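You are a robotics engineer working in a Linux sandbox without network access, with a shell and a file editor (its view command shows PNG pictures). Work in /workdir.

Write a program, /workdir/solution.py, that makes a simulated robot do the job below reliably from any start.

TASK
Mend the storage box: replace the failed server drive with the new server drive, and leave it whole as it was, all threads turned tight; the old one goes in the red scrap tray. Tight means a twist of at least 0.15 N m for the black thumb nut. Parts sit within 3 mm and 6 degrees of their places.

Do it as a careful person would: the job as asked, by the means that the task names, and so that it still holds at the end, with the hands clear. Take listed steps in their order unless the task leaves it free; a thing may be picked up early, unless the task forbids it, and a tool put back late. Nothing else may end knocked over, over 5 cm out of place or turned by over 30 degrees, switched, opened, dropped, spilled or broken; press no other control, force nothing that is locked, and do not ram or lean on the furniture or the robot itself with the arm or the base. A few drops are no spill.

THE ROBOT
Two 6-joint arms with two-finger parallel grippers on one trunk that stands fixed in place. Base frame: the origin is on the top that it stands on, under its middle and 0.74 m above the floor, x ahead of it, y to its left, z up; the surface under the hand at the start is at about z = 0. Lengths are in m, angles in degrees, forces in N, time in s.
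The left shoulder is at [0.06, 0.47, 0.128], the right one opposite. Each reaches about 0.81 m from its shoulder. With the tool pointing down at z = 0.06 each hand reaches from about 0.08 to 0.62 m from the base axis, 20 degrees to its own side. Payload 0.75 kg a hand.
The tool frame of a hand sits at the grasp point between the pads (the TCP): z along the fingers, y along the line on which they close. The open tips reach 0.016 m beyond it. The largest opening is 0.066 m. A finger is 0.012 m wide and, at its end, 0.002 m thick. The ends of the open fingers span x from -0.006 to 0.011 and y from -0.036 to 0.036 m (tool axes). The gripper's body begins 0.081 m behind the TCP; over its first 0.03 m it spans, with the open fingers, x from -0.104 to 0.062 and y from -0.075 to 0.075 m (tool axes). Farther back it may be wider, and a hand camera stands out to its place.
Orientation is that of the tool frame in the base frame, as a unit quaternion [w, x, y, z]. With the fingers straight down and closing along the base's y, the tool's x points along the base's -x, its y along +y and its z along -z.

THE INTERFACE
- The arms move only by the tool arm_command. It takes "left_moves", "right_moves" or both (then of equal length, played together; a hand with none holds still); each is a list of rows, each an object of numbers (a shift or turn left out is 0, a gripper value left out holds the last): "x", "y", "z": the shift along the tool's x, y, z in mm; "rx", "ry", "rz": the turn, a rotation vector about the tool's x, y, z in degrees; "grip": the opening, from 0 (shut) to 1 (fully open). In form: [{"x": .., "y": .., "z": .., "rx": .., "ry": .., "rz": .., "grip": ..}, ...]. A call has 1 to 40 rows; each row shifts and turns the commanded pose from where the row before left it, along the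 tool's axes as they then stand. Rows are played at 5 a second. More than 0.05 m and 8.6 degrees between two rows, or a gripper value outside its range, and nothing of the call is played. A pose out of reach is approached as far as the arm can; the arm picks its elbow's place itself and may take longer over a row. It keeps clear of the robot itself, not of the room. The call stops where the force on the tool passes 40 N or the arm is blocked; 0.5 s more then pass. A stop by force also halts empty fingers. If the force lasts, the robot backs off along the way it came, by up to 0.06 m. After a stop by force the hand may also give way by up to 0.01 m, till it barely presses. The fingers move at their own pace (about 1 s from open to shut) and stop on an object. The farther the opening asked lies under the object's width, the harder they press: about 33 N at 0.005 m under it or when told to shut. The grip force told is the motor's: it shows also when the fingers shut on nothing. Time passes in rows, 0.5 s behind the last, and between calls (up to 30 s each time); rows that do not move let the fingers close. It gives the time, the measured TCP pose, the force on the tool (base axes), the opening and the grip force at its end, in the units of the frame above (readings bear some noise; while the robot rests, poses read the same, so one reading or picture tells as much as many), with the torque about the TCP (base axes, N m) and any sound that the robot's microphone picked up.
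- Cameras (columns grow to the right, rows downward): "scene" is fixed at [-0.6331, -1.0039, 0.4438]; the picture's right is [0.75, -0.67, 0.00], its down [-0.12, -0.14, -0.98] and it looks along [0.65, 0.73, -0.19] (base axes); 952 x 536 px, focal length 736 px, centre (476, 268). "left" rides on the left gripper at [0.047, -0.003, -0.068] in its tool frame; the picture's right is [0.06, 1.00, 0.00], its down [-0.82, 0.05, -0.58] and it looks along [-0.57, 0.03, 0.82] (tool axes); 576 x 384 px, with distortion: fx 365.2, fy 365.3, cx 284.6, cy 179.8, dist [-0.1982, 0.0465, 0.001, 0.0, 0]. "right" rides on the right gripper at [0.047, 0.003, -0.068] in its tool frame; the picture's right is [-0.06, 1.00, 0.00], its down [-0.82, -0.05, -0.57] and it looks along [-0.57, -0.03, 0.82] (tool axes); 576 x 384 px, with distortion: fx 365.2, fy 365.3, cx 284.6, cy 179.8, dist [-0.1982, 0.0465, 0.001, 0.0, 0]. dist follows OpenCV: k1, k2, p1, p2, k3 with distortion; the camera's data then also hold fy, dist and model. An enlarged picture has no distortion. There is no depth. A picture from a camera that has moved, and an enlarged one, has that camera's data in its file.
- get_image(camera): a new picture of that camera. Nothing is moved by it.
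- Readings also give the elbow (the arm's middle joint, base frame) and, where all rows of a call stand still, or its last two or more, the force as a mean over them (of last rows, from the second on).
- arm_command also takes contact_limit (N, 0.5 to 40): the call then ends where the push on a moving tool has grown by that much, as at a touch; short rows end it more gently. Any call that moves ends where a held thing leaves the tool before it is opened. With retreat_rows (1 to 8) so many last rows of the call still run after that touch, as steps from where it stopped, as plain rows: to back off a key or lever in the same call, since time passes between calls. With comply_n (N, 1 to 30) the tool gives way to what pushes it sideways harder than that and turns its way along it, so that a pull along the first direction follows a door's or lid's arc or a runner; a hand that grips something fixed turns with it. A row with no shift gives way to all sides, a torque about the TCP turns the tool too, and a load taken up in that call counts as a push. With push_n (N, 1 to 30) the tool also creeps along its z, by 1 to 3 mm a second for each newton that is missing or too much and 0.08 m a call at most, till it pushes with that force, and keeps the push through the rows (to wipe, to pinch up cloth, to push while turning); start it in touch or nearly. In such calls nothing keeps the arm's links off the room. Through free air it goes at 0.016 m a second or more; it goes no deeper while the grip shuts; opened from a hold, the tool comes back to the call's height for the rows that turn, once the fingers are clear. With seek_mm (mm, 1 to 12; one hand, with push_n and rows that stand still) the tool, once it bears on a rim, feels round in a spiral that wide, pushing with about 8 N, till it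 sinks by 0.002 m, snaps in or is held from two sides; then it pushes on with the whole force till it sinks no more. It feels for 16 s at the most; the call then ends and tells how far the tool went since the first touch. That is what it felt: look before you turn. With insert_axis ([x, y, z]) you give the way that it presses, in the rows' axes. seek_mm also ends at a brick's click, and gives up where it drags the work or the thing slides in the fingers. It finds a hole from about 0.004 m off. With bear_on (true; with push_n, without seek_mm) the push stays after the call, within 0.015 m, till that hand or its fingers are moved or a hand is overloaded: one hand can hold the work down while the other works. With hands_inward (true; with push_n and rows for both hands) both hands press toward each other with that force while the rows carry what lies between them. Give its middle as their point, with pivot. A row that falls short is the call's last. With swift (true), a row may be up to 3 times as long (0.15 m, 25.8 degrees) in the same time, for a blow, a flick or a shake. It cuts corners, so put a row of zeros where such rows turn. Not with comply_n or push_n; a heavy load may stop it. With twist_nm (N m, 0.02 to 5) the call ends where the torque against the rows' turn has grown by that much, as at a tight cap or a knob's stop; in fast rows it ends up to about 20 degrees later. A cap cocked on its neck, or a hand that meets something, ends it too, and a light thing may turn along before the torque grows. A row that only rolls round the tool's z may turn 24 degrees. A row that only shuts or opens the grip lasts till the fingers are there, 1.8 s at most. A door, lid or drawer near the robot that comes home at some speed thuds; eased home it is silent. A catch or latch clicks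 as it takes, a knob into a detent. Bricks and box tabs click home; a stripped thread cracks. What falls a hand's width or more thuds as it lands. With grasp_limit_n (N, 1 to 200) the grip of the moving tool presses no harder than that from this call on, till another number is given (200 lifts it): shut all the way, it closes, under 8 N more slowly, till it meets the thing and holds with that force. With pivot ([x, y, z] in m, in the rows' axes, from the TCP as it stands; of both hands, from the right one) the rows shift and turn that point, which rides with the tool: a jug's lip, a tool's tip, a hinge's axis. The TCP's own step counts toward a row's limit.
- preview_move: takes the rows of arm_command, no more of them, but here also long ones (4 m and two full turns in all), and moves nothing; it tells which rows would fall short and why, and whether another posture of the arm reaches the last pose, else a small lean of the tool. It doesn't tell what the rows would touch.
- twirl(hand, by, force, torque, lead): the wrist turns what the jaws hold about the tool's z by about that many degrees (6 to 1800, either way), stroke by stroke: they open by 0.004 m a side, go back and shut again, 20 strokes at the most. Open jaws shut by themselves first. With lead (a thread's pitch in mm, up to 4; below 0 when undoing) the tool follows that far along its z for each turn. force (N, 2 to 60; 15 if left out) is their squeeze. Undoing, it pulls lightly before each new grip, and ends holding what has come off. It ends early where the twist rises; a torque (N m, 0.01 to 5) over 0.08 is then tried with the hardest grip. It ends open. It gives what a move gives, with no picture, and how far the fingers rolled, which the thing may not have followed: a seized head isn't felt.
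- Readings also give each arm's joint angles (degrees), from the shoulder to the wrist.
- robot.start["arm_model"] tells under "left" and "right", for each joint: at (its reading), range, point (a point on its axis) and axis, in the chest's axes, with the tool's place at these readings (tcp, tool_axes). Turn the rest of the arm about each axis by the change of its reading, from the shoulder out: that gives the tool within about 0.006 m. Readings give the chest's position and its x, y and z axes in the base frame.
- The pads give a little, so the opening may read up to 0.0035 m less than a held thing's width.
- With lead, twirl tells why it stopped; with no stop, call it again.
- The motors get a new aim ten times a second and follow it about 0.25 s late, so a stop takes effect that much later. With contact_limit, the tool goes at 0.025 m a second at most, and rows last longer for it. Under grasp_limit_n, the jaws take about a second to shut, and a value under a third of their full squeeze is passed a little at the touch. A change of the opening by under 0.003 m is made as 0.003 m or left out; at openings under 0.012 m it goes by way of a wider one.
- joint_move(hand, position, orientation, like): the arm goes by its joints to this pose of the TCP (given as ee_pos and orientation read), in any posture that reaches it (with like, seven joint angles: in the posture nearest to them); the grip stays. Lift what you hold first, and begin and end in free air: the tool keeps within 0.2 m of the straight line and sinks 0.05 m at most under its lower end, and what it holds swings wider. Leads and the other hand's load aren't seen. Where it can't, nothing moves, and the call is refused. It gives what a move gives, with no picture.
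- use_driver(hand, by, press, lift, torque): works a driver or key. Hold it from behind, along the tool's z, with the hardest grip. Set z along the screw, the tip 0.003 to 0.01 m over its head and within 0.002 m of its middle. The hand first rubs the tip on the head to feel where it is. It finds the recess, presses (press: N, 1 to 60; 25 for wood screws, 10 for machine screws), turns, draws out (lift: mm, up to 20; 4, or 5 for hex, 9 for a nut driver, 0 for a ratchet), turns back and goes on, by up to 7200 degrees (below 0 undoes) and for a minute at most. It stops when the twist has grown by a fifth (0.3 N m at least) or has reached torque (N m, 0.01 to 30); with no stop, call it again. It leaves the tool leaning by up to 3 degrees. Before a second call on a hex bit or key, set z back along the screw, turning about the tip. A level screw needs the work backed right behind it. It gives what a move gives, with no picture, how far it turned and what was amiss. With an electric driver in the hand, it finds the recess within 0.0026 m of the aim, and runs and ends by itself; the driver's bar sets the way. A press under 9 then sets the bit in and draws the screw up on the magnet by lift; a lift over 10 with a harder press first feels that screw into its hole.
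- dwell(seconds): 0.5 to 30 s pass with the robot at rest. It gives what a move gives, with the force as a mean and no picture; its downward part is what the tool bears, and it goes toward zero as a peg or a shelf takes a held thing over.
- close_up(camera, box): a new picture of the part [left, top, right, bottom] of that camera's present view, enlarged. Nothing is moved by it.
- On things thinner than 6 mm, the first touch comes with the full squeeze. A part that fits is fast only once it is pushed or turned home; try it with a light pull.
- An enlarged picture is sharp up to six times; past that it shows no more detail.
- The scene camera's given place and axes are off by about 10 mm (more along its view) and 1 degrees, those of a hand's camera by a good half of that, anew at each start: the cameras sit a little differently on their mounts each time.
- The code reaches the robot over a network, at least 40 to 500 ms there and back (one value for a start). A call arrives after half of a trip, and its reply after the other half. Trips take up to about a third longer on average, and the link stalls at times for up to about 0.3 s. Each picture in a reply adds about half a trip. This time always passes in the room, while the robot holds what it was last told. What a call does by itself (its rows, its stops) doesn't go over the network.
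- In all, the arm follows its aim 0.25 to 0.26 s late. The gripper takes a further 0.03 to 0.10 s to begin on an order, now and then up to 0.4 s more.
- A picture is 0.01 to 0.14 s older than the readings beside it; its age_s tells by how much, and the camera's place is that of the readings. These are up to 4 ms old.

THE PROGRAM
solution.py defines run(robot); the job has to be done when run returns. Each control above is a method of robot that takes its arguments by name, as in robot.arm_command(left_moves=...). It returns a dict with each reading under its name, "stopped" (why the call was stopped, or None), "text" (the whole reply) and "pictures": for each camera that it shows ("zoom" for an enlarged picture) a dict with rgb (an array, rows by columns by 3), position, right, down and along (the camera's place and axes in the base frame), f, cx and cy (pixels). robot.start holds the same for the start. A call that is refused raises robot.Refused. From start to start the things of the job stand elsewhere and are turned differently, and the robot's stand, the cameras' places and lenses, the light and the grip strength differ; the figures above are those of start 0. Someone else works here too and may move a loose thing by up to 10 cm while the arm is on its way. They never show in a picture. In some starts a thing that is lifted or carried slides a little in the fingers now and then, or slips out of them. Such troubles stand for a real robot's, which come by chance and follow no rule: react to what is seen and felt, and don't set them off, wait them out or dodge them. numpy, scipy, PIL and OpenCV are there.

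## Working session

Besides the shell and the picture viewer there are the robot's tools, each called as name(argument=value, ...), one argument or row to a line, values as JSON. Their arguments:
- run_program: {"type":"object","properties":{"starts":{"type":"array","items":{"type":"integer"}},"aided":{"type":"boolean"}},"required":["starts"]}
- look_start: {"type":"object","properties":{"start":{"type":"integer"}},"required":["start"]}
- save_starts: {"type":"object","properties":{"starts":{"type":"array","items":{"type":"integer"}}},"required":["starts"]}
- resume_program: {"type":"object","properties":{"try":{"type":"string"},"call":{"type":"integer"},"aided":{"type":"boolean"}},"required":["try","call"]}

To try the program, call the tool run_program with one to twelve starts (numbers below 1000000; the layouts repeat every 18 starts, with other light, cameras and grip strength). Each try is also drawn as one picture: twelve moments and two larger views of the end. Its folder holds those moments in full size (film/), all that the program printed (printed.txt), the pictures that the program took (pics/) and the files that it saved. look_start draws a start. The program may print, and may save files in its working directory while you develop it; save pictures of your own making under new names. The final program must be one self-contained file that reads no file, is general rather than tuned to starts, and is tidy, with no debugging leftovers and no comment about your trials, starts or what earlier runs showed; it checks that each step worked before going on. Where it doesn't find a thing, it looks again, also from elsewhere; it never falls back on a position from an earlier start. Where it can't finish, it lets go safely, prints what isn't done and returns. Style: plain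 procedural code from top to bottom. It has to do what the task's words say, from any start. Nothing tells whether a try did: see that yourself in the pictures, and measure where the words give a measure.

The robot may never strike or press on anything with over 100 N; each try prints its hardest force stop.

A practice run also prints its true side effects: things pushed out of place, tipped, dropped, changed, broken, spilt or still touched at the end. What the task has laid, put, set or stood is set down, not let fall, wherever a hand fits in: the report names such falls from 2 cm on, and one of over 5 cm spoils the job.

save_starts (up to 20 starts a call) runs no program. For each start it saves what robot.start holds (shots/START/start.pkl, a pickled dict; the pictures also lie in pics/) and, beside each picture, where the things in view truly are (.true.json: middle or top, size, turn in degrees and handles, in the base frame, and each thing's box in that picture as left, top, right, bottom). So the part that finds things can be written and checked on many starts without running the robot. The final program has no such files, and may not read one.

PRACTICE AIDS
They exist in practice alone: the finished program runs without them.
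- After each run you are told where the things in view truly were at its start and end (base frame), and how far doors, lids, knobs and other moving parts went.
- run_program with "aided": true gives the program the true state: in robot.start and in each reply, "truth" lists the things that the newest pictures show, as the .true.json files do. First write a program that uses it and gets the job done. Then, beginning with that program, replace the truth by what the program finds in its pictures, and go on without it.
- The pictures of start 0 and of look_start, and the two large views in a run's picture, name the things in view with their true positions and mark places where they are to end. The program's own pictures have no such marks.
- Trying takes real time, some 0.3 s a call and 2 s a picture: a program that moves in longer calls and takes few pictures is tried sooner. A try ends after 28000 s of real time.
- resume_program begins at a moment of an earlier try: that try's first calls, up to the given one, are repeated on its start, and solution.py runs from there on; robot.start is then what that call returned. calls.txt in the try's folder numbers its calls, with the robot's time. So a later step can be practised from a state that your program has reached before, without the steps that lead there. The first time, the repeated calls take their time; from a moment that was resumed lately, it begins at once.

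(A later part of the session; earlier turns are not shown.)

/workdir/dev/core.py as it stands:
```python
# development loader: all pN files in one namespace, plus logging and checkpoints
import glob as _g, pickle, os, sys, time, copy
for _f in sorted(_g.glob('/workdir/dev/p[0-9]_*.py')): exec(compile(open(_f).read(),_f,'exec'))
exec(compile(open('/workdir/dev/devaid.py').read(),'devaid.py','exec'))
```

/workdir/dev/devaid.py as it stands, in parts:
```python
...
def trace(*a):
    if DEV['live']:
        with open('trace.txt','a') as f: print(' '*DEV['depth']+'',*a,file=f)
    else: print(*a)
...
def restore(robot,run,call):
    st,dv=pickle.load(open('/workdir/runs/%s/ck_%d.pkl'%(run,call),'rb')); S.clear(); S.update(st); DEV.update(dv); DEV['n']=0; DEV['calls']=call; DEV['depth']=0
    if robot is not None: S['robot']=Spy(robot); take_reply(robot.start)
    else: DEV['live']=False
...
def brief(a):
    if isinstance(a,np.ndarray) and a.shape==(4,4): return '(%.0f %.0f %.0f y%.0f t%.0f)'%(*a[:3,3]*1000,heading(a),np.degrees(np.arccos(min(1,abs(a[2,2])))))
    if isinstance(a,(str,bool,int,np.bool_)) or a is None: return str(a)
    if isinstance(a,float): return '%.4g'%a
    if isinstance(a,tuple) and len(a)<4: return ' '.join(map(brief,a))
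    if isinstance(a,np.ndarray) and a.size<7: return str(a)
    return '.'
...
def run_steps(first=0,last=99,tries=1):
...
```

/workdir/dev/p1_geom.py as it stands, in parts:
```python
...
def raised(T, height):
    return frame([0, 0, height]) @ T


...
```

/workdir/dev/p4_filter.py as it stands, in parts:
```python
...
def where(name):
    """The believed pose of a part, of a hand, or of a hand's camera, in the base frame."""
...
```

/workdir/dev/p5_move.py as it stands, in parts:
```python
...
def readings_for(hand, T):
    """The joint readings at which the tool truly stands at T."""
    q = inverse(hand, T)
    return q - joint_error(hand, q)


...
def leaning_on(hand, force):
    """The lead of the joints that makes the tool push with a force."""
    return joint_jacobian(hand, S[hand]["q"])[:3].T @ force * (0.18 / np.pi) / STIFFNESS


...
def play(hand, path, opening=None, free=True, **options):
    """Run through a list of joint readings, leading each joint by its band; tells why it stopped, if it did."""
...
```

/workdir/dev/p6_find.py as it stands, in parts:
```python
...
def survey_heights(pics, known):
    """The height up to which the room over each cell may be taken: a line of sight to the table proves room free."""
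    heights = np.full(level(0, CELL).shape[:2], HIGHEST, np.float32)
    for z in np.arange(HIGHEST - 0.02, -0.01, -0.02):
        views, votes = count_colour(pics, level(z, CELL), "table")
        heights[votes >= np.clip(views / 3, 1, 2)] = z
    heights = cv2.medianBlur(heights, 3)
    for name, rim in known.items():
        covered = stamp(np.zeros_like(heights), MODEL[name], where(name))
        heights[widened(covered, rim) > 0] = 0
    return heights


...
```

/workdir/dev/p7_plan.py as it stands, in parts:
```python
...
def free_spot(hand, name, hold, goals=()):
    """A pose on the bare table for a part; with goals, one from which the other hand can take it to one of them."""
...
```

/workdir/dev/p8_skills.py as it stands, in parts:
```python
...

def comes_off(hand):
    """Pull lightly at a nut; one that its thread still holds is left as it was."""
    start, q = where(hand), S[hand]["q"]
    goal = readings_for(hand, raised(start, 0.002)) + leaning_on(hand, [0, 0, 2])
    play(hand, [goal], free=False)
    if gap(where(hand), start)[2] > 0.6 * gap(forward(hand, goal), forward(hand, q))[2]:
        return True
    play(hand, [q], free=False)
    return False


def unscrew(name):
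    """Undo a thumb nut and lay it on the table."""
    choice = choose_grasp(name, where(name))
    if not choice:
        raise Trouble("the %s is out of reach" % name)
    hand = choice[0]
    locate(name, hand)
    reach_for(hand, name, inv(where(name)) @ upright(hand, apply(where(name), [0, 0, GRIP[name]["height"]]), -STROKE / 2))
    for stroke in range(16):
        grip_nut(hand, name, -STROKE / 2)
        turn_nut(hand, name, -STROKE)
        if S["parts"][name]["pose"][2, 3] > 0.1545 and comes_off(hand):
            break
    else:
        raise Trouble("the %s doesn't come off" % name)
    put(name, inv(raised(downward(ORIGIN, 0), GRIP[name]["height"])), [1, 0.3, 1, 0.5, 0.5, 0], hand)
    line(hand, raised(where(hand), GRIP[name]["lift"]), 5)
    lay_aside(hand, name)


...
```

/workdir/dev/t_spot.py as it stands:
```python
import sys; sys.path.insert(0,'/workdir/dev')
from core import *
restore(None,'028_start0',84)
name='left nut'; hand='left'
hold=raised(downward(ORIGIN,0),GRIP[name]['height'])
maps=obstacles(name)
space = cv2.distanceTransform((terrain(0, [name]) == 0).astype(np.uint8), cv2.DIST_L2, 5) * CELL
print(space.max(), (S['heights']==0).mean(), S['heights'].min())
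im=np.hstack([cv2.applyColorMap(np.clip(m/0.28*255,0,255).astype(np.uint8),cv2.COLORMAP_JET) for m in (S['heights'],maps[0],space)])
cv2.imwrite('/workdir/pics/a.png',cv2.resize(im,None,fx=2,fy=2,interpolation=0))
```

View /workdir/pics/a.png

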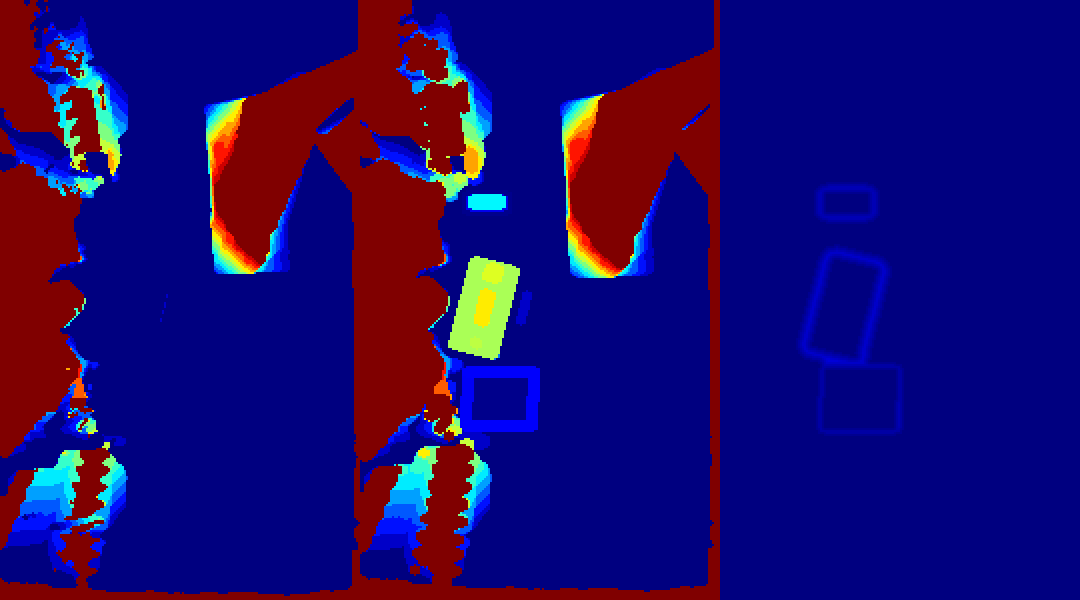

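View /workdir/start0/pics/000_scene.png

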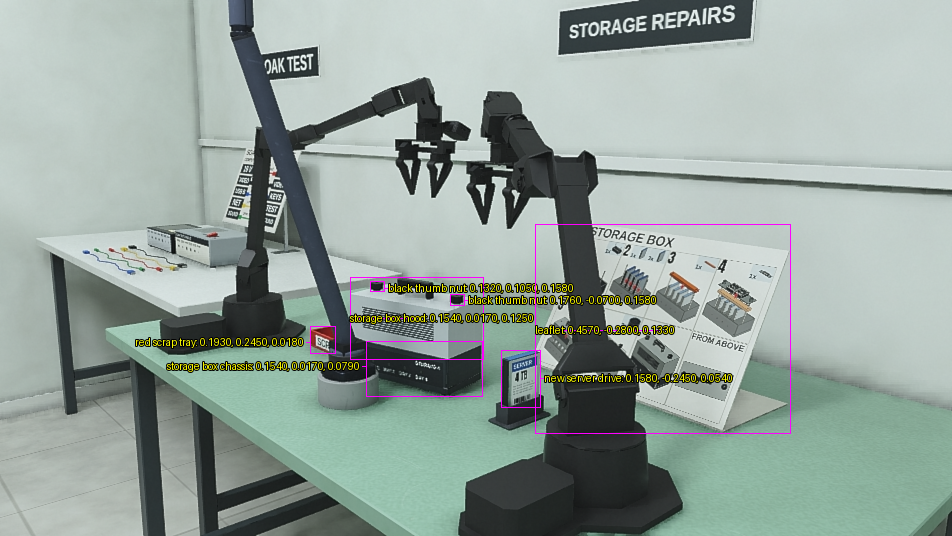

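```bash
cd /workdir && sed -i 's/for z in np.arange(HIGHEST - 0.02, -0.01, -0.02):/for z in np.linspace(HIGHEST - 0.02, 0, 14):/' dev/p6_find.py && cat > solution.py <<'E'
import sys; sys.path.insert(0,'/workdir/dev')
from core import *
def run(robot):
    restore(robot,'028_start0',84); S['heights'][S['heights']<1e-4]=0; run_steps(2)
E
cat >> dev/t_spot.py <<'E'
S['heights'][S['heights']<1e-4]=0
t=time.time(); print(brief(free_spot(hand,name,hold)),time.time()-t)
E
python3 dev/t_spot.py
```

```text
0.024999999 0.08105555555555556 0.0
(310 70 0 y0 t0) 0.007494688034057617
```

resume_program(
  try="028_start0",
  call=84,
  aided=true,
)

```text
start 0: the program ran to its end; ended at 558 s after 158 calls; force stops 0; side effects: wj nas nut1 is still touched; picture: runs/029_start0/film.png
truly, at the start (base frame, m): storage box chassis middle [0.154, 0.017, 0.079], turned -76.0 degrees; storage box hood middle [0.154, 0.017, 0.125], turned -76.0 degrees; new server drive middle [0.158, -0.245, 0.054], turned -90.0 degrees; black thumb nut middle [0.132, 0.105, 0.158], turned -76.0 degrees; black thumb nut middle [0.176, -0.07, 0.158], turned -76.0 degrees; red scrap tray middle [0.193, 0.245, 0.018], turned -90.0 degrees; leaflet middle [0.457, -0.28, 0.133], turned -93.0 degrees
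truly, at the end (base frame, m): storage box chassis middle [0.154, 0.017, 0.079], turned -76.0 degrees; fan bridge middle [0.154, 0.018, 0.139], turned -76.0 degrees; storage box hood middle [0.154, 0.018, 0.125], turned -76.0 degrees; new server drive middle [0.158, -0.245, 0.054], turned -90.0 degrees; black thumb nut middle [0.304, 0.07, 0.008], turned 23.0 degrees; black thumb nut middle [0.208, -0.057, 0.162], turned 124.0 degrees; leaflet middle [0.457, -0.28, 0.133], turned -93.0 degrees; red scrap tray middle [0.193, 0.245, 0.018], turned -90.0 degrees
step 3 undoing the right nut TROUBLE the fingers didn't close on the right nut #242
```

```bash
cd /workdir && tail -n +36 runs/029_start0/trace.txt
```

```text
 = comes_off left -> False F[-0.2  2.7  0.7] w22.7 #148
 = settle left . -> 0.7992 [-0.6 -0.4 -0.7 -0.  -0.1 -0.2] #152
 = close_on left left nut -> None F[ 0.1 -1.4  1.9] w21.2 #153
 = comes_off left -> True F[ 1.4 -3.9  1.2] w21.2 #155
 = line left (137 103 199 y-109 t0) -> None [-0.5  0.1 -2. ] F[ 0.5 -2.9 -0.6] w21.2 #156
 = free_spot left left nut -> (310 70 0 y0 t0)  #156
 > set_down left left nut (310 70 0 y0 t0) #156
   = line left (310 70 60 y180 t0) -> None [-2.3  0.2 -0.2] F[-2.4  2.7  0.2] w21.2 #159
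  = travel left (310 70 60 y180 t0) -> None [-2.3  0.2 -0.2] F[-2.4  2.7  0.2] w21.2 #159
   pic 5 l left nut 0.68 n49 [ 1.  -0.  -2.2  0.1 -0.4  0. ] 
  = check_hold left nut . -> None off seat [  75.8  157.8 -114.1    0.1    0.2   75.7] #160
  = line left (309 70 30 y180 t0) -> None [ 0.8 -0.1 -0.7] F[-0.6  1.3 -1. ] w21.2 #161
  = settle left . -> 0.4855 [ 0.8 -0.1 -0.7  0.1 -0.1 -0.3] #161
  = line left (309 70 20 y180 t0) -> None [-0.2 -0.   1.2] F[-1.9  2.4 -1.1] w21.2 #162
  > let_go left left nut #162
   = line left (309 70 66 y180 t0) -> None [-0.1 -0.5 -1.9] F[ 1.7 -3.5 -0.7] w40.1 #164
  pic 6 l left nut 0.90 n82 [-0.7  0.3  0.   0.1 -0.  -0. ] 
 CHECKPOINT after 2 call 166 time 399.8
 ==== STEP 3 undoing the right nut #166 t400
 = choose_grasp right nut (181 -70 152 y-76 t0) -> right (0 0 20 y180 t0) (181 -70 152 y-76 t0)  #166
 > locate right nut right #166
   = line left (310 69 146 y180 t1) -> None [0.1 0.1 1.2] F[ 0.9 -1.5  0.5] w40.1 #167
  = travel left (260 460 320 y177 t0) -> None [-1.5  1.  -1.9] F[-1.9  0.2 -3.9] w66.0 #169
  = travel right (251 -64 254 y-40 t25) -> None [ 1.5 -0.1 -1.8] F[-2.4 -3.1 -2.4] w66.0 #171
  pic 7 r chassis 0.86 n328 [-0.2  0.5  1.3  0.2  0.1  0.5] 
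 > reach_for right right nut (0 0 19 y178 t0) #172
  = travel right (182 -70 221 y103 t0) -> None [0.8 2.1 0.6] F[2.4 6.2 2.2] w40.0 #174
  pic 8 r chassis 0.99 n143 [-0.2 -0.1 -0.1  0.1 -0.1 -0. ] 
  pic 8 r right nut 1.00 n79 [-0.  -0.1  0.   0.  -0.  -0. ] 
  = line right (182 -70 193 y103 t0) -> None [-0.7 -2.6  0. ] F[-0.1  0.5  0.6] w40.0 #176
  = settle right . -> 0.4202 [-0.   0.1  0.8  0.1  0.  -0.1] #178
  pic 9 r chassis 0.96 n156 [ 0.4  0.  -0.2  0.1 -0.1 -0. ] 
  pic 9 r right nut 0.95 n92 [-0. -0.  0. -0. -0. -0.] 
  = line right (182 -70 171 y103 t0) -> None [-1.  -0.2 -0. ] F[-0.9 -2.6 -1.5] w40.0 #180
  = settle right . -> 0.4244 [-0.4  0.   0.2 -0.  -0.3 -0.1] #181
  pic 10 r right nut 0.83 n99 [-0.1  0.1  0.   0.  -0.   0. ] 
 = settle right . -> 0.7197 [-0.4 -0.3  0.3 -0.1 -0.4 -0.3] #184
 = close_on right right nut -> None F[ 0.3 -0.9 -0.1] w22.8 #185
 = settle right . -> 0.725 [-0.6 -0.   0.1  0.1 -0.3  1.6] #188
 = close_on right right nut -> None F[-0.6 -1.  -0.6] w21.5 #189
 = settle right . -> 0.7243 [-0.6 -0.  -0.5  0.1 -0.4  1.9] #192
 = close_on right right nut -> None F[ 0.9 -0.4 -1.1] w22.6 #193
 = settle right . -> 0.762 [-0.6 -0.  -0.3  0.1 -0.5  0.7] #197
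 = close_on right right nut -> None F[1.6 2.1 1.5] w22.7 #198
 = settle right . -> 0.7199 [ 0.2  0.2 -0.3  0.3 -0.4  1. ] #201
 = close_on right right nut -> None F[-0.4 -2.8  0.4] w21.2 #202
 = settle right . -> 0.9726 [ 0.6  0.7 -0.7  0.5 -0.6  1.4] #205
 = close_on right right nut -> None F[0.3 1.8 0.8] w22.7 #206
 = comes_off right -> False F[ 1.2 -1.1  2.5] w22.7 #209
 = settle right . -> 0.7632 [-0.3  0.1 -0.8  0.2 -0.4  0.6] #212
 = close_on right right nut -> None F[-0.8 -4.1 -0.6] w22.6 #213
 = comes_off right -> False F[0.  0.6 3. ] w22.3 #216
 = settle right . -> 0.8971 [-0.7 -0.1 -0.9 -0.3 -0.3  0.9] #221
 = close_on right right nut -> None F[ 0.5 -0.1 -0.1] w21.5 #222
 = comes_off right -> False F[0.8 3.  2.7] w21.5 #225
 = settle right . -> 0.9704 [ 0.8 -0.6 -0.2 -0.3 -0.   0.4] #230
 = close_on right right nut -> None F[-1.6 -5.5 -0.3] w22.8 #231
 = comes_off right -> False F[-0.2 -2.7  0.5] w22.8 #234
 = settle right . -> 0.7976 [ 0.3  0.6  0.2 -0.  -0.   0.6] #240
 TROUBLE the fingers didn't close on the right nut
```

```bash
cd /workdir && sed -n 1,36p runs/029_start0/trace.txt | tail -15; tail -42 runs/029_start0/calls.txt | cut -c1-260
```

```text
 = settle left . -> 0.9281 [-0.   0.7 -0.1  0.   0.2  1.3] #114
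 = close_on left left nut -> None F[ 0.8 -2.4  0.1] w22.2 #115
 = settle left . -> 0.8227 [-0.6  0.2 -0.8 -0.2  0.5  0.4] #119
 = close_on left left nut -> None F[-0.5 -0.7 -0.3] w21.9 #120
 = settle left . -> 0.7695 [-0.2 -0.3 -0.8 -0.4  0.4  1.4] #123
 = close_on left left nut -> None F[-0.1 -1.3  0. ] w22.8 #124
 = settle left . -> 0.8424 [ 0.3  0.4 -0.8 -0.2  0.3  1.1] #127
 = close_on left left nut -> None F[ 0.4 -1.4  0.9] w22.1 #128
 = comes_off left -> False F[-0.2 -2.1  4.3] w21.3 #131
 = settle left . -> 0.5556 [-0.4  0.1 -0.5 -0.3  0.1  0.3] #135
 = close_on left left nut -> None F[ 0.7 -3.   1.6] w22.6 #136
 = comes_off left -> False F[-0.4  1.7  0.2] w22.4 #139
 = settle left . -> 0.5959 [ 0.5  0.1  0.1 -0.2 -0.1  0.5] #144
 = close_on left left nut -> None F[ 2.4 -2.4  3.3] w22.7 #145
 = comes_off left -> False F[-0.2  2.7  0.7] w22.7 #148
201 481.3 s arm_command
202 482.6 s arm_command
203 486.2 s arm_command
204 487.3 s arm_command
205 490.9 s arm_command
206 492.2 s arm_command
207 495.9 s arm_command
208 497.2 s arm_command
209 498.6 s arm_command
210 499.8 s arm_command
211 503.4 s arm_command
212 504.7 s arm_command
213 505.9 s arm_command
214 509.5 s arm_command
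215 510.9 s arm_command
216 512.2 s arm_command
217 513.4 s arm_command
218 517.0 s arm_command
219 518.4 s arm_command
220 519.7 s arm_command
221 521.1 s arm_command
222 522.3 s arm_command
223 525.9 s arm_command
224 527.2 s arm_command
225 528.6 s arm_command
226 529.8 s arm_command
227 533.3 s arm_command
228 534.7 s arm_command
229 536.0 s arm_command
230 537.4 s arm_command
231 538.6 s arm_command
232 542.1 s arm_command
233 543.6 s arm_command
234 545.0 s arm_command
235 546.1 s arm_command
236 549.8 s arm_command
237 551.2 s arm_command
238 552.5 s arm_command
239 553.9 s arm_command
240 555.3 s arm_command
241 556.8 s arm_command
242 558.2 s arm_command
```

View /workdir/runs/029_start0/film.png

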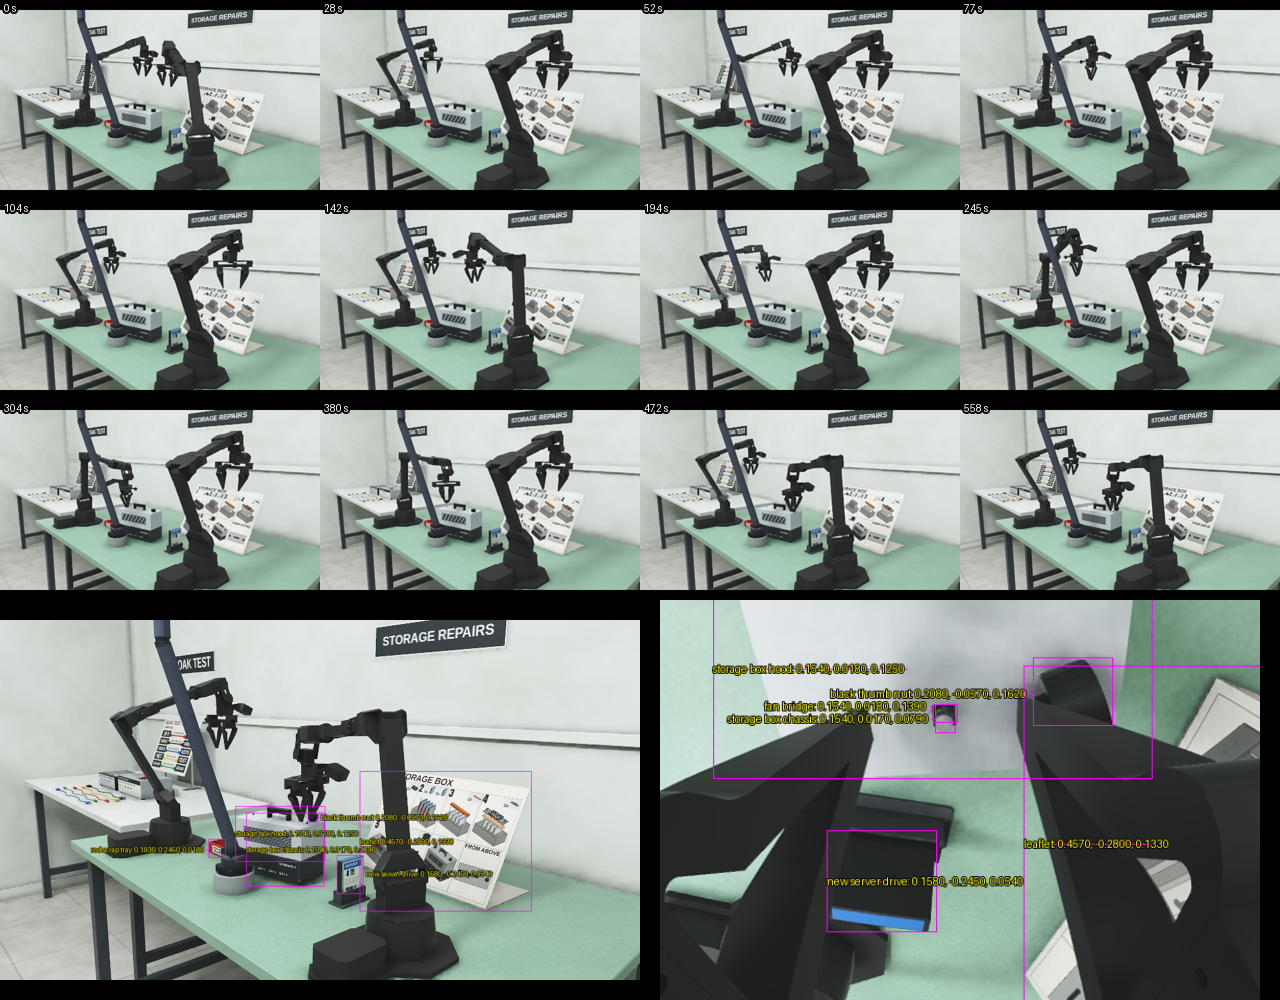

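```bash
cd /workdir && python3 - <<'E'
import re
p='dev/p8_skills.py'; s=open(p).read()
a=s.index('def comes_off'); b=s.index('def unscrew')
s=s[:a]+'''def comes_off(hand):
    """Pull lightly at a nut, again and again; one that its thread still holds is left as it was."""
    start, q = where(hand), S[hand]["q"]
    for pull in range(4):
        rise = gap(where(hand), start)[2] / 1000
        play(hand, [readings_for(hand, raised(start, rise + 0.0015)) + leaning_on(hand, [0, 0, 2])], free=False)
        trace('pull', pull, gap(where(hand), start), S["reply"][hand + "_contact_force"])
        if gap(where(hand), start)[2] > 6:
            return True
    play(hand, [q], free=False)
    return False


'''+s[b:]
open(p,'w').write(s)
E
cat > solution.py <<'E'
import sys; sys.path.insert(0,'/workdir/dev')
from core import *
def run(robot):
    restore(robot,'029_start0',166); run_steps(3)
E
```

```text
(no output)
```

resume_program(
  try="029_start0",
  call=166,
  aided=true,
)

```text
start 0: the program ran to its end; ended at 1600 s after 523 calls; force stops 1, the hardest at 40 N; side effects: wj nas nut0 is still touched; picture: runs/030_start0/film.png
truly, at the start (base frame, m): storage box chassis middle [0.154, 0.017, 0.079], turned -76.0 degrees; storage box hood middle [0.154, 0.017, 0.125], turned -76.0 degrees; new server drive middle [0.158, -0.245, 0.054], turned -90.0 degrees; black thumb nut middle [0.132, 0.105, 0.158], turned -76.0 degrees; black thumb nut middle [0.176, -0.07, 0.158], turned -76.0 degrees; red scrap tray middle [0.193, 0.245, 0.018], turned -90.0 degrees; leaflet middle [0.457, -0.28, 0.133], turned -93.0 degrees
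truly, at the end (base frame, m): storage box chassis middle [0.154, 0.018, 0.079], turned -76.0 degrees; storage box hood middle [0.154, 0.018, 0.125], turned -76.0 degrees; black thumb nut middle [0.132, 0.105, 0.163], turned 95.0 degrees; black thumb nut middle [0.323, -0.009, 0.008], turned -100.0 degrees; failed server drive middle [0.19, 0.243, 0.054], turned -89.0 degrees; red scrap tray middle [0.193, 0.245, 0.018], turned -90.0 degrees; leaflet middle [0.457, -0.28, 0.133], turned -93.0 degrees
step 14 tightening the left nut TROUBLE the left arm was stopped: stopped in row 3 (left hand): the force on the tool passed its limit at 40 N (the readings are from after the stop); the commanded pose is now the measured one #689
```

```bash
cd /workdir && grep -n "pull\|comes_off" runs/030_start0/trace.txt | head -40; awk '/STEP 4/,/STEP 10/' runs/030_start0/trace.txt | cut -c1-170
```

```text
31:  pull 0 [-0.   0.  -0.  -0.  -0.   0.1] [-0.4, -2.5, -5.0]
32:  pull 1 [ 0.   0.   0.  -0.1 -0.  -0.2] [0.7, 2.7, -1.4]
33:  pull 2 [-0.  -0.   0.  -0.1 -0.  -0.2] [0.4, 2.0, -2.3]
34:  pull 3 [ 0.  -0.   0.  -0.  -0.1 -0.1] [1.7, 2.6, 0.4]
35: = comes_off right -> False F[-0.1  0.6  1.1] w22.6 #219
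38:  pull 0 [-0.   0.  -0.   0.   0.  -0.3] [-0.6, -0.5, -2.8]
39:  pull 1 [-0.   0.   0.  -0.  -0.  -0.3] [1.1, 0.9, -0.6]
40:  pull 2 [-0.1  0.   0.  -0.  -0.  -0.2] [-0.3, -2.0, -2.6]
41:  pull 3 [-0.1  0.   0.  -0.  -0.  -0.2] [0.0, -1.7, -4.7]
42: = comes_off right -> False F[0.3 0.3 6.5] w22.6 #229
45:  pull 0 [ 0.2 -0.1  0.8  0.  -0.1  0.3] [0.4, 2.6, -0.6]
46:  pull 1 [ 0.4 -0.2  1.7 -0.  -0.1  0.2] [0.9, 4.0, 1.4]
47:  pull 2 [-0.1 -0.3  3.3 -0.1 -0.1  0.2] [-1.0, -1.6, -1.4]
48:  pull 3 [-0.8 -0.6  4.6 -0.2  0.2  0.1] [-0.1, 0.6, -1.3]
49: = comes_off right -> False F[1.2 1.7 1.4] w21.2 #243
52:  pull 0 [ 0.1 -0.4  1.3 -0.1  0.   0.4] [-0.7, -3.5, -1.0]
53:  pull 1 [0.1 0.7 3.5 0.2 0.  0.4] [0.0, 2.8, 0.5]
54:  pull 2 [ 0.3  0.3  5.1  0.1 -0.   0.1] [0.2, 2.4, -0.3]
55:  pull 3 [ 0.1 -0.   6.4 -0.1  0.1  0.1] [-1.6, -1.5, -1.5]
56: = comes_off right -> True F[-1.6 -1.5 -1.5] w22.7 #253
 ==== STEP 4 taking off the hood #265 t600
 > fetch hood . #265
  = choose_grasp hood (160 17 69 y-75 t0) -> left (0 0 110 y180 t10) (160 17 69 y-75 t0)  #265
  > locate hood left #265
    = line right (329 -10 201 y-150 t0) -> None [-0.6  0.5  0.5] F[4.1 5.9 1.8] w39.7 #266
    = line right (260 -460 320 y-177 t0) -> None [ 0.4 -0.9 -0.6] F[-0.4 -0.8  0.7] w65.7 #269
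   = travel right (260 -460 320 y-177 t0) -> None [ 0.4 -0.9 -0.6] F[-0.4 -0.8  0.7] w65.7 #269
   = travel left (211 115 350 y60 t5) -> None [-1.9 -2.1 -2.4] F[ 2.2 -4.   5.1] w66.0 #271
   pic 7 l chassis 0.84 n305 [ 0.5  0.3 -0.8 -0.1 -0.6  0.1] 
  = choose_grasp hood (159 19 68 y-75 t0) -> left (0 0 110 y180 t10) (159 19 68 y-75 t0)  #272
  > pick left hood (0 0 110 y180 t10) #272
   > reach_for left hood (0 0 110 y180 t10) #272
    = travel left (159 19 228 y105 t10) -> None [ 1.5 -1.2  1.9] F[ 0.2 -2.   0.8] w45.0 #274
    pic 8 l chassis 0.81 n141 [ 0.6 -0.3  0.8  0.5  0.2 -0.2] 
    pic 8 l hood 0.80 n136 [ 0.1 -0.   0.1  0.2  0.2 -0. ] 
    = line left (158 18 201 y105 t10) -> None [ 1.  -0.  -0.3] F[ 0.8 -1.7  1.1] w45.0 #276
    = settle left . -> 0.9558 [ 1.  -0.  -0.3  0.1 -0.3  0.1] #276
    pic 9 l chassis 0.76 n166 [ 0.1  0.   0.2  0.2  0.2 -0.1] 
    pic 9 l hood 0.76 n162 [ 0.1  0.   0.1  0.1  0.1 -0. ] 
    = line left (158 17 179 y105 t10) -> None [-1.2 -0.2 -1.3] F[ 0.3 -2.6  1.3] w45.0 #278
    = settle left . -> 0.9195 [-0.7 -0.9  0.5 -0.3  0.   0.1] #279
    pic 10 l hood 0.79 n211 [ 0.2  0.3  0.   0.1  0.2 -0.1] 
   = close_on left hood -> None F[0.4 3.4 0.9] w15.5 #281
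   = line left (158 17 194 y105 t10) -> None [-1.1 -0.1 -3.4] F[ 0.4  2.  -4.6] w15.5 #282
   = line left (158 17 279 y105 t10) -> None [-0.8 -2.3 -3.8] F[ 1.6 -7.2  2.2] w15.5 #283
    pic 11 l hood 0.78 n152 [ 1.  -0.6 -0.   0.4  0.3  0.2] 
   = check_hold hood . -> None off seat [ 2.  -1.6 96.2  0.1  0.6  0. ] #284
 = free_spot left hood -> (430 150 0 y-90 t0)  #284
 > set_down left hood (430 150 0 y-90 t0) #284
   = line left (157 15 299 y105 t10) -> None [-0.4  1.8  2.6] F[ 0.6  0.  -1.8] w15.5 #285
   = line left (431 151 150 y90 t10) -> None [-1.3  0.9 -3.5] F[-1.1  0.8 -4.6] w15.5 #288
  = travel left (431 151 150 y90 t10) -> None [-1.3  0.9 -3.5] F[-1.1  0.8 -4.6] w15.5 #288
   pic 12 l hood 0.76 n150 [ 0.1 -0.   0.  -0.   0.   0. ] 
  = check_hold hood . -> None off seat [-61.5 295.2 -32.7  -0.2   0.3 -14.8] #289
  = line left (431 151 118 y90 t10) -> None [ 0.1 -1.6  1.5] F[-2.6  2.7 -4.8] w15.5 #290
  = settle left . -> 0.9428 [ 1.6 -1.   1.4  0.1 -0.2 -0. ] #291
  = line left (431 151 109 y90 t10) -> None [ 0.3 -0.8  1. ] F[ 0.1 -0.2 -3.4] w15.5 #292
  > let_go left hood #292
   = line left (431 151 155 y90 t11) -> None [ 1.2 -1.8  1.1] F[ 3.9 -3.1  0.2] w44.5 #294
  pic 13 l hood 0.79 n137 [-1.3 -0.6 -0.7  0.2 -0.2  0.1] 
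 CHECKPOINT after 4 call 296 time 669.1
 ==== STEP 5  #296 t669
 CHECKPOINT after 5 call 297 time 670.4
 ==== STEP 6 taking off the fan bridge #297 t670
 > fetch bridge . #297
  = choose_grasp bridge (158 17 131 y-75 t0) -> left (0 0 20 y180 t0) (158 17 131 y-75 t0)  #297
  > locate bridge left #297
   = travel left (233 20 271 y-0 t5) -> None [-1.2 -1.2 -1.5] F[ 2.4 -5.3  2.1] w65.5 #299
   pic 14 l chassis 0.49 n453 [ 0.5 -0.3 -0.7 -0.6 -0.1  0. ] REJECTED
   = travel left (177 138 236 y80 t25) -> None [-0.8  1.   2.3] F[-0.1 -1.4  1.2] w65.5 #302
   pic 15 l chassis 0.78 n565 [ 0.6 -0.   0.  -0.7  0.2 -0. ] 
  = choose_grasp bridge (159 17 131 y-76 t0) -> left (0 0 20 y180 t0) (159 17 131 y-76 t0)  #303
  > pick left bridge (0 0 20 y180 t0) #303
   > reach_for left bridge (0 0 20 y180 t0) #303
    = travel left (159 17 200 y104 t0) -> None [0.3 0.7 1.6] F[-0.2  0.1  0. ] w65.5 #305
    pic 16 l chassis 0.85 n328 [-0.3 -0.3 -0.2 -0.3  0.1 -0.1] 
    pic 16 l bridge 0.86 n168 [-0.1  0.   0.1 -0.  -0.  -0.1] 
    = line left (159 17 172 y104 t0) -> None [0.6 0.1 0.2] F[-0.5  3.7 -1.6] w65.5 #307
    = settle left . -> 0.5665 [ 0.6  0.1  0.2  0.1 -0.2  0.1] #307
    pic 17 l chassis 0.83 n370 [-0.2  0.8  0.2  0.   0.1  0. ] 
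    pic 17 l bridge 0.83 n212 [-0.   0.   0.1 -0.  -0.  -0. ] 
    = line left (160 17 150 y104 t0) -> None [-1.1 -2.1  0.2] F[ 0.5 -1.8 -0.5] w65.5 #309
    = settle left . -> 0.6607 [ 0.5 -0.7 -0.2  0.4 -0.4  0. ] #313
    pic 18 l bridge 0.87 n317 [ 0.  -0.7  0.2 -0.2  0.1  0. ] 
   = close_on left bridge -> None F[-0.9  1.1  0.6] w49.2 #315
   = line left (160 16 165 y104 t0) -> None [ 0.5  0.4 -2.5] F[-0.2  0.  -1.4] w49.2 #316
   = line left (160 16 190 y104 t0) -> None [ 0.2  0.6 -1.8] F[-0.6  4.2 -2.5] w49.2 #317
    pic 19 l bridge 0.87 n278 [ 0.1  0.   0.1 -0.2  0.   0. ] 
   = check_hold bridge . -> None off seat [-0.6  0.4 38.4  0.2  0.3 -0.2] #318
 = free_spot left bridge -> (310 390 0 y-30 t0)  #318
 > set_down left bridge (310 390 0 y-30 t0) #318
   = line left (160 17 210 y104 t1) -> None [ 0.6 -0.9 -0.1] F[-1.   2.2 -1. ] w49.2 #319
   = line left (310 390 59 y150 t1) -> None [ 0.6  0.1 -3.2] F[ 2.8 -1.9 -2.5] w49.2 #322
  = travel left (310 390 59 y150 t1) -> None [ 0.6  0.1 -3.2] F[ 2.8 -1.9 -2.5] w49.2 #322
   pic 20 l bridge 0.90 n298 [ 0.  0. -0. -0.  0.  0.] 
  = check_hold bridge . -> None off seat [-323.7  239.2  -93.7   -0.3    0.3   46. ] #323
  = line left (310 390 27 y150 t1) -> None [-0.9 -0.1  0.9] F[ 1.6 -0.9 -2.1] w49.2 #324
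  = settle left . -> 0.5956 [-0.9 -0.1  0.9 -0.1 -0.   0. ] #324
  = line left (310 390 18 y150 t1) -> None [-0.3  0.1  2.1] F[-0.9  0.5  6.1] w49.2 #325
  > let_go left bridge #325
   = line left (311 389 65 y150 t1) -> None [-1.   0.2  2.8] F[-1.6  0.2 -0.1] w66.0 #327
  pic 21 l bridge 0.95 n244 [-0.2 -0.3  0.5 -0.1  0.1 -0. ] 
 CHECKPOINT after 6 call 329 time 737.0
 ==== STEP 7 taking off the clamp bar #329 t737
 > fetch bar . #329
  = choose_grasp bar (160 17 117 y-76 t0) -> left (0 0 20 y180 t0) (160 17 117 y-76 t0)  #329
  > locate bar left #329
    = line left (310 390 146 y150 t0) -> None [-1.5  0.5 -1.3] F[-0.3 -0.5 -1.1] w66.0 #330
   = travel left (178 13 287 y-20 t15) -> None [ 0.4 -1.8 -3.5] F[ 2.5 -6.   3.9] w66.0 #332
   pic 22 l chassis 0.72 n791 [-0.  -0.9  0.1 -0.2 -0.2 -0.2] 
  = choose_grasp bar (160 17 117 y-76 t0) -> left (0 0 20 y180 t0) (160 17 117 y-76 t0)  #333
  > pick left bar (0 0 20 y180 t0) #333
   > reach_for left bar (0 0 20 y180 t0) #333
     = line left (160 17 186 y104 t0) -> None [-0.   0.3 -1.7] F[ 0.6 -3.3  1. ] w45.0 #336
    = travel left (160 17 186 y104 t0) -> None [-0.   0.3 -1.7] F[ 0.6 -3.3  1. ] w45.0 #336
    pic 23 l chassis 0.84 n608 [ 0.6  0.1 -0.1 -0.2  0.4  0.2] 
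    pic 23 l bar 1.00 n152 [-0.2  0.   0.5 -0.   0.1 -0.1] 
    = line left (161 16 159 y104 t0) -> None [-0.9  0.3  2.5] F[ 0.2 -1.8  0. ] w45.0 #338
    = settle left . -> 0.4279 [ 0.1 -0.4  0.3 -0.  -0.1  0.1] #341
    pic 24 l chassis 0.85 n643 [-0.3 -0.4  0.1 -0.1  0.2 -0. ] 
    pic 24 l bar 1.00 n189 [-0.3  0.   0.3 -0.   0.1 -0.1] 
    = line left (161 16 137 y104 t0) -> None [ 0.8 -0.6 -1.9] F[ 1.  -2.3  0.4] w45.0 #343
    = settle left . -> 0.6721 [ 0.3  0.3 -0.7  0.3  0.2  0.1] #344
    pic 25 l bar 0.99 n207 [-0.5 -0.2 -0.2 -0.   0.1 -0. ] 
   = close_on left bar -> None F[ 0.8 -5.3  2.7] w23.0 #346
   = line left (161 15 151 y104 t0) -> None [-0.1  0.6 -2.3] F[ 0.   0.1 -2.8] w23.0 #347
   = line left (161 15 191 y104 t0) -> None [ 0.5 -0.5 -0.9] F[ 1.4 -7.   1.8] w23.0 #348
    pic 26 l bar 0.99 n173 [-0.4  0.7  0.1 -0.1 -0.2  0.2] 
    pic 26 l chassis 0.88 n167 [ 0.3  0.1  0.1  0.  -0.   0.2] 
   = check_hold bar . -> None off seat [-0.3  0.5 54.2 -0.1  0.2 -0.1] #349
 = free_spot left bar -> (510 350 0 y120 t0)  #349
 > set_down left bar (510 350 0 y120 t0) #349
   = line left (162 15 207 y104 t1) -> None [-0.9  1.8 -0.3] F[-0.1  1.3 -1.5] w23.0 #350
   = line left (509 351 59 y-60 t0) -> None [-0.   0.6  1.3] F[-2.4  0.6 -1.8] w23.0 #353
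  = travel left (509 351 59 y-60 t0) -> None [-0.   0.6  1.3] F[-2.4  0.6 -1.8] w23.0 #353
   pic 27 l bar 1.00 n174 [ 0.1  0.1 -1.5  0.  -0.1  0. ] 
  = check_hold bar . -> None off seat [-237.   422.2  -75.7   -0.     0.3 -164. ] #354
  = line left (509 351 28 y-60 t0) -> None [-0.5  0.7 -1.2] F[-1.9  0.  -2. ] w23.0 #355
  = settle left . -> 0.8196 [-0.5  0.7 -1.2  0.2  0.3 -0.2] #355
  = line left (509 351 19 y-60 t0) -> None [ 1.3 -0.4  0.4] F[ 4.  -2.4  2.5] w23.0 #356
  > let_go left bar #356
   = line left (511 350 64 y-60 t0) -> None [ 1.5 -0.2  1.9] F[ 5.6 -1.8  1.1] w45.0 #358
  pic 28 l bar 1.00 n153 [-1.  -0.1 -0.1  0.   0.1  0. ] 
 CHECKPOINT after 7 call 360 time 807.2
 ==== STEP 8 finding the failed drive #360 t807
  = line left (512 351 146 y-60 t1) -> None [-0.5  0.7 -0.7] F[ 0.5 -0.5 -0.3] w45.0 #361
 = travel left (235 19 271 y-0 t5) -> None [-0.7  1.7 -1.7] F[ 2.8 -6.   3.5] w66.0 #363
 pic 29 l chassis 0.60 n780 [-1.1 -0.3 -0.1 -0.  -0.4  0.2] REJECTED
 red [np.float32(0.0), np.float32(0.0), np.float32(9.0), np.float32(0.0)] label 0.0
 = travel left (260 460 320 y177 t0) -> None [-1.5  0.9 -0.1] F[-0.1  0.7  0.3] w66.0 #366
 = travel right (229 -12 271 y-20 t5) -> None [ 3.   2.8 -3.5] F[3.4 4.7 2.4] w65.7 #368
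 pic 30 r chassis 0.64 n874 [-1.  -0.3 -2.1  0.3 -0.4 -0. ] REJECTED
 red [np.float32(0.0), np.float32(0.0), np.float32(18.0), np.float32(0.0)] label 0.0
 = travel right (260 -460 320 y-177 t0) -> None [-2.4 -2.8  1.2] F[-1.2 -2.  -1. ] w65.7 #371
 = travel left (143 13 287 y180 t15) -> None [ 1.2 -0.3 -2.5] F[-2.1  8.5 -5.5] w66.0 #373
 pic 31 l chassis 0.61 n719 [ 0.   0.2 -0.5  0.1 -0.3  0.1] REJECTED
 red [np.float32(0.0), np.float32(0.0), np.float32(27.0), np.float32(0.0)] label 0.0
 = travel left (260 460 320 y177 t0) -> None [-0.5  2.3 -1.9] F[1.7 1.8 3.1] w66.0 #376
 = travel right (101 -77 333 y-120 t5) -> None [ 1.1  3.6 -2.9] F[2.  1.5 1.3] w65.7 #378
 pic 32 r chassis 0.56 n647 [-1.3 -0.8 -2.5  0.3 -0.3 -0. ] REJECTED
 red [np.float32(0.0), np.float32(0.0), np.float32(36.0), np.float32(0.0)] label 0.0
 = travel right (260 -460 320 y-177 t0) -> None [-1.   1.6 -2.3] F[-1.4  0.7 -1.1] w65.7 #381
 = travel left (179 137 236 y80 t25) -> None [ 2.8  0.9 -2. ] F[ 1.1 -0.9  1.6] w66.0 #383
 pic 33 l chassis 0.83 n783 [-1.  -0.5 -0.8  0.1  0.   0.1] 
 red [np.float32(0.0), np.float32(0.0), np.float32(45.0), np.float32(0.0)] label 0.33103448
 CHECKPOINT after 8 call 385 time 899.0
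 ==== STEP 9 scrapping the failed drive #385 t899
 > locate tray #385
  = travel left (351 193 176 y-20 t25) -> None [ 0.2 -0.5  0.6] F[-4.7  4.1 -1.8] w66.0 #387
  pic 34 l tray 0.87 n254 [ 0.6 -0.  -1.7  0.3  0.4  0.2] 
 > fetch old drive . #388
  = choose_grasp old drive (164 -1 17 y-75 t0) -> left (0 0 99 y-90 t0) (197 244 3 y-90 t0)  #388
  > locate old drive left #388
   = travel left (234 19 271 y-0 t5) -> None [1.5 1.7 0.1] F[ 2.4 -6.5  3.3] w66.0 #390
   pic 35 l chassis 0.61 n781 [-0.3 -0.1 -0.  -0.1 -0.6  0.1] REJECTED
   = travel left (142 14 288 y180 t15) -> None [-0.2 -1.1 -3.1] F[ 1.5 -1.   0.5] w66.0 #393
   pic 36 l chassis 0.63 n749 [-0.1  0.1 -0.1 -0.1 -0.3 -0.1] REJECTED
   > identify chassis . 0 #394
    pic 36 l chassis 0.63 n754 [-3.  -1.6  0.9 -0.4 -0.2  0.6] REJECTED
    pic 35 l chassis 0.62 n803 [-3.4 -1.8  0.9 -0.3 -0.5  0.8] REJECTED
   = travel left (260 460 320 y177 t0) -> None [-2.6  1.7  0.3] F[-1.7 -0.9  0.3] w66.0 #396
   = travel right (229 -12 271 y-20 t5) -> None [ 1.5 -0.3 -1.5] F[-1.7 -5.9 -2.7] w65.7 #398
   pic 37 r chassis 0.65 n879 [-0.5  0.5 -1.9  0.5 -0.5 -0.3] REJECTED
   > identify chassis . 0 #399
    pic 36 l chassis 0.63 n752 [-3.  -1.6  0.9 -0.4 -0.2  0.5] REJECTED
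    pic 35 l chassis 0.44 n158 [-2.9 -2.  -0.4 -0.1 -0.2  0.7] REJECTED
    pic 37 r chassis 0.22 n86 [23.1 -0.6 -0.6  0.3 -0.3 -3.3] REJECTED
   = travel right (260 -460 320 y-177 t0) -> None [-2.2  0.1 -0.2] F[-0.3  0.4 -0.9] w65.7 #401
   > survey #401
   > identify chassis . 0 #451
    pic 36 l chassis 0.63 n756 [ 0.9 -2.5  0.9 -0.4 -0.2  0.6] REJECTED
    pic 35 l chassis 0.61 n803 [ 0.5 -2.7  1.  -0.3 -0.6  0.8] REJECTED
    pic 60 r chassis 0.67 n693 [-13.2  -2.8  -0.2  -0.1  -0.3   0.3] REJECTED
    pic 37 r chassis 0.22 n85 [28.6 -3.  -0.4  0.3 -0.4 -5.1] REJECTED
    pic 47 l chassis 0.78 n658 [ 0.6 -3.2  1.1 -0.2  0.   0.7] 
    pic 59 r chassis 0.59 n614 [-0.8 -0.9 -1.2  0.1  0.  -0.4] REJECTED
    pic 48 l chassis 0.91 n442 [ 0.3 -0.5  0.1 -0.1 -0.  -0.1] 
    pic 45 l chassis 0.71 n297 [-0.   1.7 -0.5  0.2 -0.1  0.1] 
    pic 53 r chassis 0.86 n193 [-1.4  0.3  1.2  0.2  0.  -0.4] 
    pic 38 l chassis 0.76 n167 [ 0.5  0.6  0.6  0.1 -0.1  0.1] 
    pic 54 r chassis 0.70 n212 [ 0.6 -0.4 -1.1  0.  -0.  -0.2] 
    pic 46 l chassis 0.67 n186 [-0.1  0.   0.   0.1 -0.1 -0.1] REJECTED
    pic 44 l chassis 0.64 n112 [ 0.6 -2.9  1.  -0.3 -0.2 -0.2] REJECTED
    pic 55 r chassis 0.79 n50 [-0.5 -0.4  0.1 -0.   0.1  0.1] 
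    pic 49 l chassis 0.82 n62 [ 1.  -0.5  0.  -0.1 -0.1 -0. ] 
    pic 61 r chassis 1.00 n34 [ 1.   0.7  0.   0.  -0.1  0. ] 
    pic 58 r chassis 0.98 n20 [ 0.3 -0.  -0.  -0.  -0.  -0. ] 
  = choose_grasp old drive (164 1 16 y-75 t0) -> left (0 0 99 y-90 t0) (196 244 3 y-90 t0)  #451
  > pick left old drive (0 0 99 y-90 t0) #451
   > reach_for left old drive (0 0 99 y-90 t0) #451
     = line left (164 1 165 y-165 t0) -> None [-0.9 -3.7 -6.2] F[ 1.4 -8.4  1.8] w24.5 #454
    = travel left (164 1 165 y-165 t0) -> None [-0.9 -3.7 -6.2] F[ 1.4 -8.4  1.8] w24.5 #454
    pic 62 l chassis 0.83 n894 [ 0.1 -0.2  0.7 -0.3  0.  -0. ] 
    pic 62 l old drive 0.84 n221 [ 0.   0.   0.4  0.  -0.  -0. ] 
    = line left (165 0 137 y-165 t0) -> None [ 0.5 -0.2 -1.4] F[ 0.6 -2.5  0. ] w24.5 #456
    = settle left . -> 0.6956 [ 0.5 -0.2 -1.4  0.2 -0.2  0. ] #456
    pic 63 l chassis 0.85 n955 [-0.1  0.1 -0.3 -0.   0.   0. ] 
    pic 63 l old drive 0.91 n310 [-0.  -0.1  0.2  0.1 -0.  -0. ] 
    = line left (165 0 115 y-165 t0) -> None [1.8 0.6 0.3] F[ 0.2 -1.9 -1.3] w24.5 #458
    = settle left . -> 0.8914 [-0.9  0.5 -0.3  0.1  0.5  0. ] #459
    pic 64 l old drive 0.91 n400 [-0.  -0.2 -0.   0.   0.  -0. ] 
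   = close_on left old drive -> None F[-0.2 -3.2 -1. ] w14.5 #461
    [462 arm_command] heard: pop
   = line left (164 0 130 y-165 t0) -> None [ 0.4  0.9 -4.2] F[-0.3 -2.  -4. ] w14.5 #462
   = line left (164 0 225 y-165 t0) -> None [ 0.4  1.9 -0.6] F[-0.3  1.  -2.3] w14.5 #463
    pic 65 l old drive 0.91 n331 [-0.3  0.3 -0.6  0.5 -0.1  0.1] 
    pic 65 l chassis 0.78 n650 [-1.7 -0.1  0.  -0.2  0.1  0. ] 
   = check_hold old drive . -> None off seat [ -1.7   1.9 109.    0.5   0.3   0.2] #464
  = line left (165 2 250 y-165 t1) -> None [1.1 0.5 2.3] F[-0.2 -2.3 -0.2] w14.5 #465
  = line left (195 244 152 y-180 t1) -> None [ 0.7  0.3 -1.4] F[ 1.2 -1.3 -2. ] w14.5 #468
 = travel left (195 244 152 y-180 t1) -> None [ 0.7  0.3 -1.4] F[ 1.2 -1.3 -2. ] w14.5 #468
 pic 66 l tray 0.73 n53 [-1.6  0.  -0.2 -0.   0.1 -0.1] 
 > set_down left old drive (196 245 3 y-90 t0) #469
   = line left (196 244 230 y-180 t1) -> None [-0.9  2.6  1.1] F[-1.3  1.8 -4.5] w14.5 #470
   = line left (196 245 142 y-180 t1) -> None [ 1.1 -3.   1.7] F[ 0.5 -1.5 -1.5] w14.5 #473
  = travel left (196 245 142 y-180 t1) -> None [ 1.1 -3.   1.7] F[ 0.5 -1.5 -1.5] w14.5 #473
   pic 67 l old drive 0.92 n367 [ 0.   0.1 -0.1  0.3 -0.   0. ] 
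  = check_hold old drive . -> None off seat [-224.9   92.9   28.1    0.5   -0.2  -14.5] #474
  = line left (195 245 110 y-180 t1) -> None [-1.1  2.  -0.9] F[ 1.3 -1.2 -2.3] w14.5 #475
  = settle left . -> 0.6731 [-1.1  2.  -0.9 -0.  -0.   0. ] #475
  = line left (195 245 101 y-180 t1) -> None [-0.5 -1.4  2.7] F[ 1.5 -2.3 -1. ] w14.5 #476
  > let_go left old drive #476
   = line left (196 244 148 y-180 t1) -> None [-0.3 -1.2  1.2] F[ 1.  -1.8  0.9] w24.5 #478
  pic 68 l old drive 0.98 n311 [-0.4  0.3  1.1  0.  -0.   0.2] 
 CHECKPOINT after 9 call 480 time 1157.2
 ==== STEP 10 fitting the new drive #480 t1157
```

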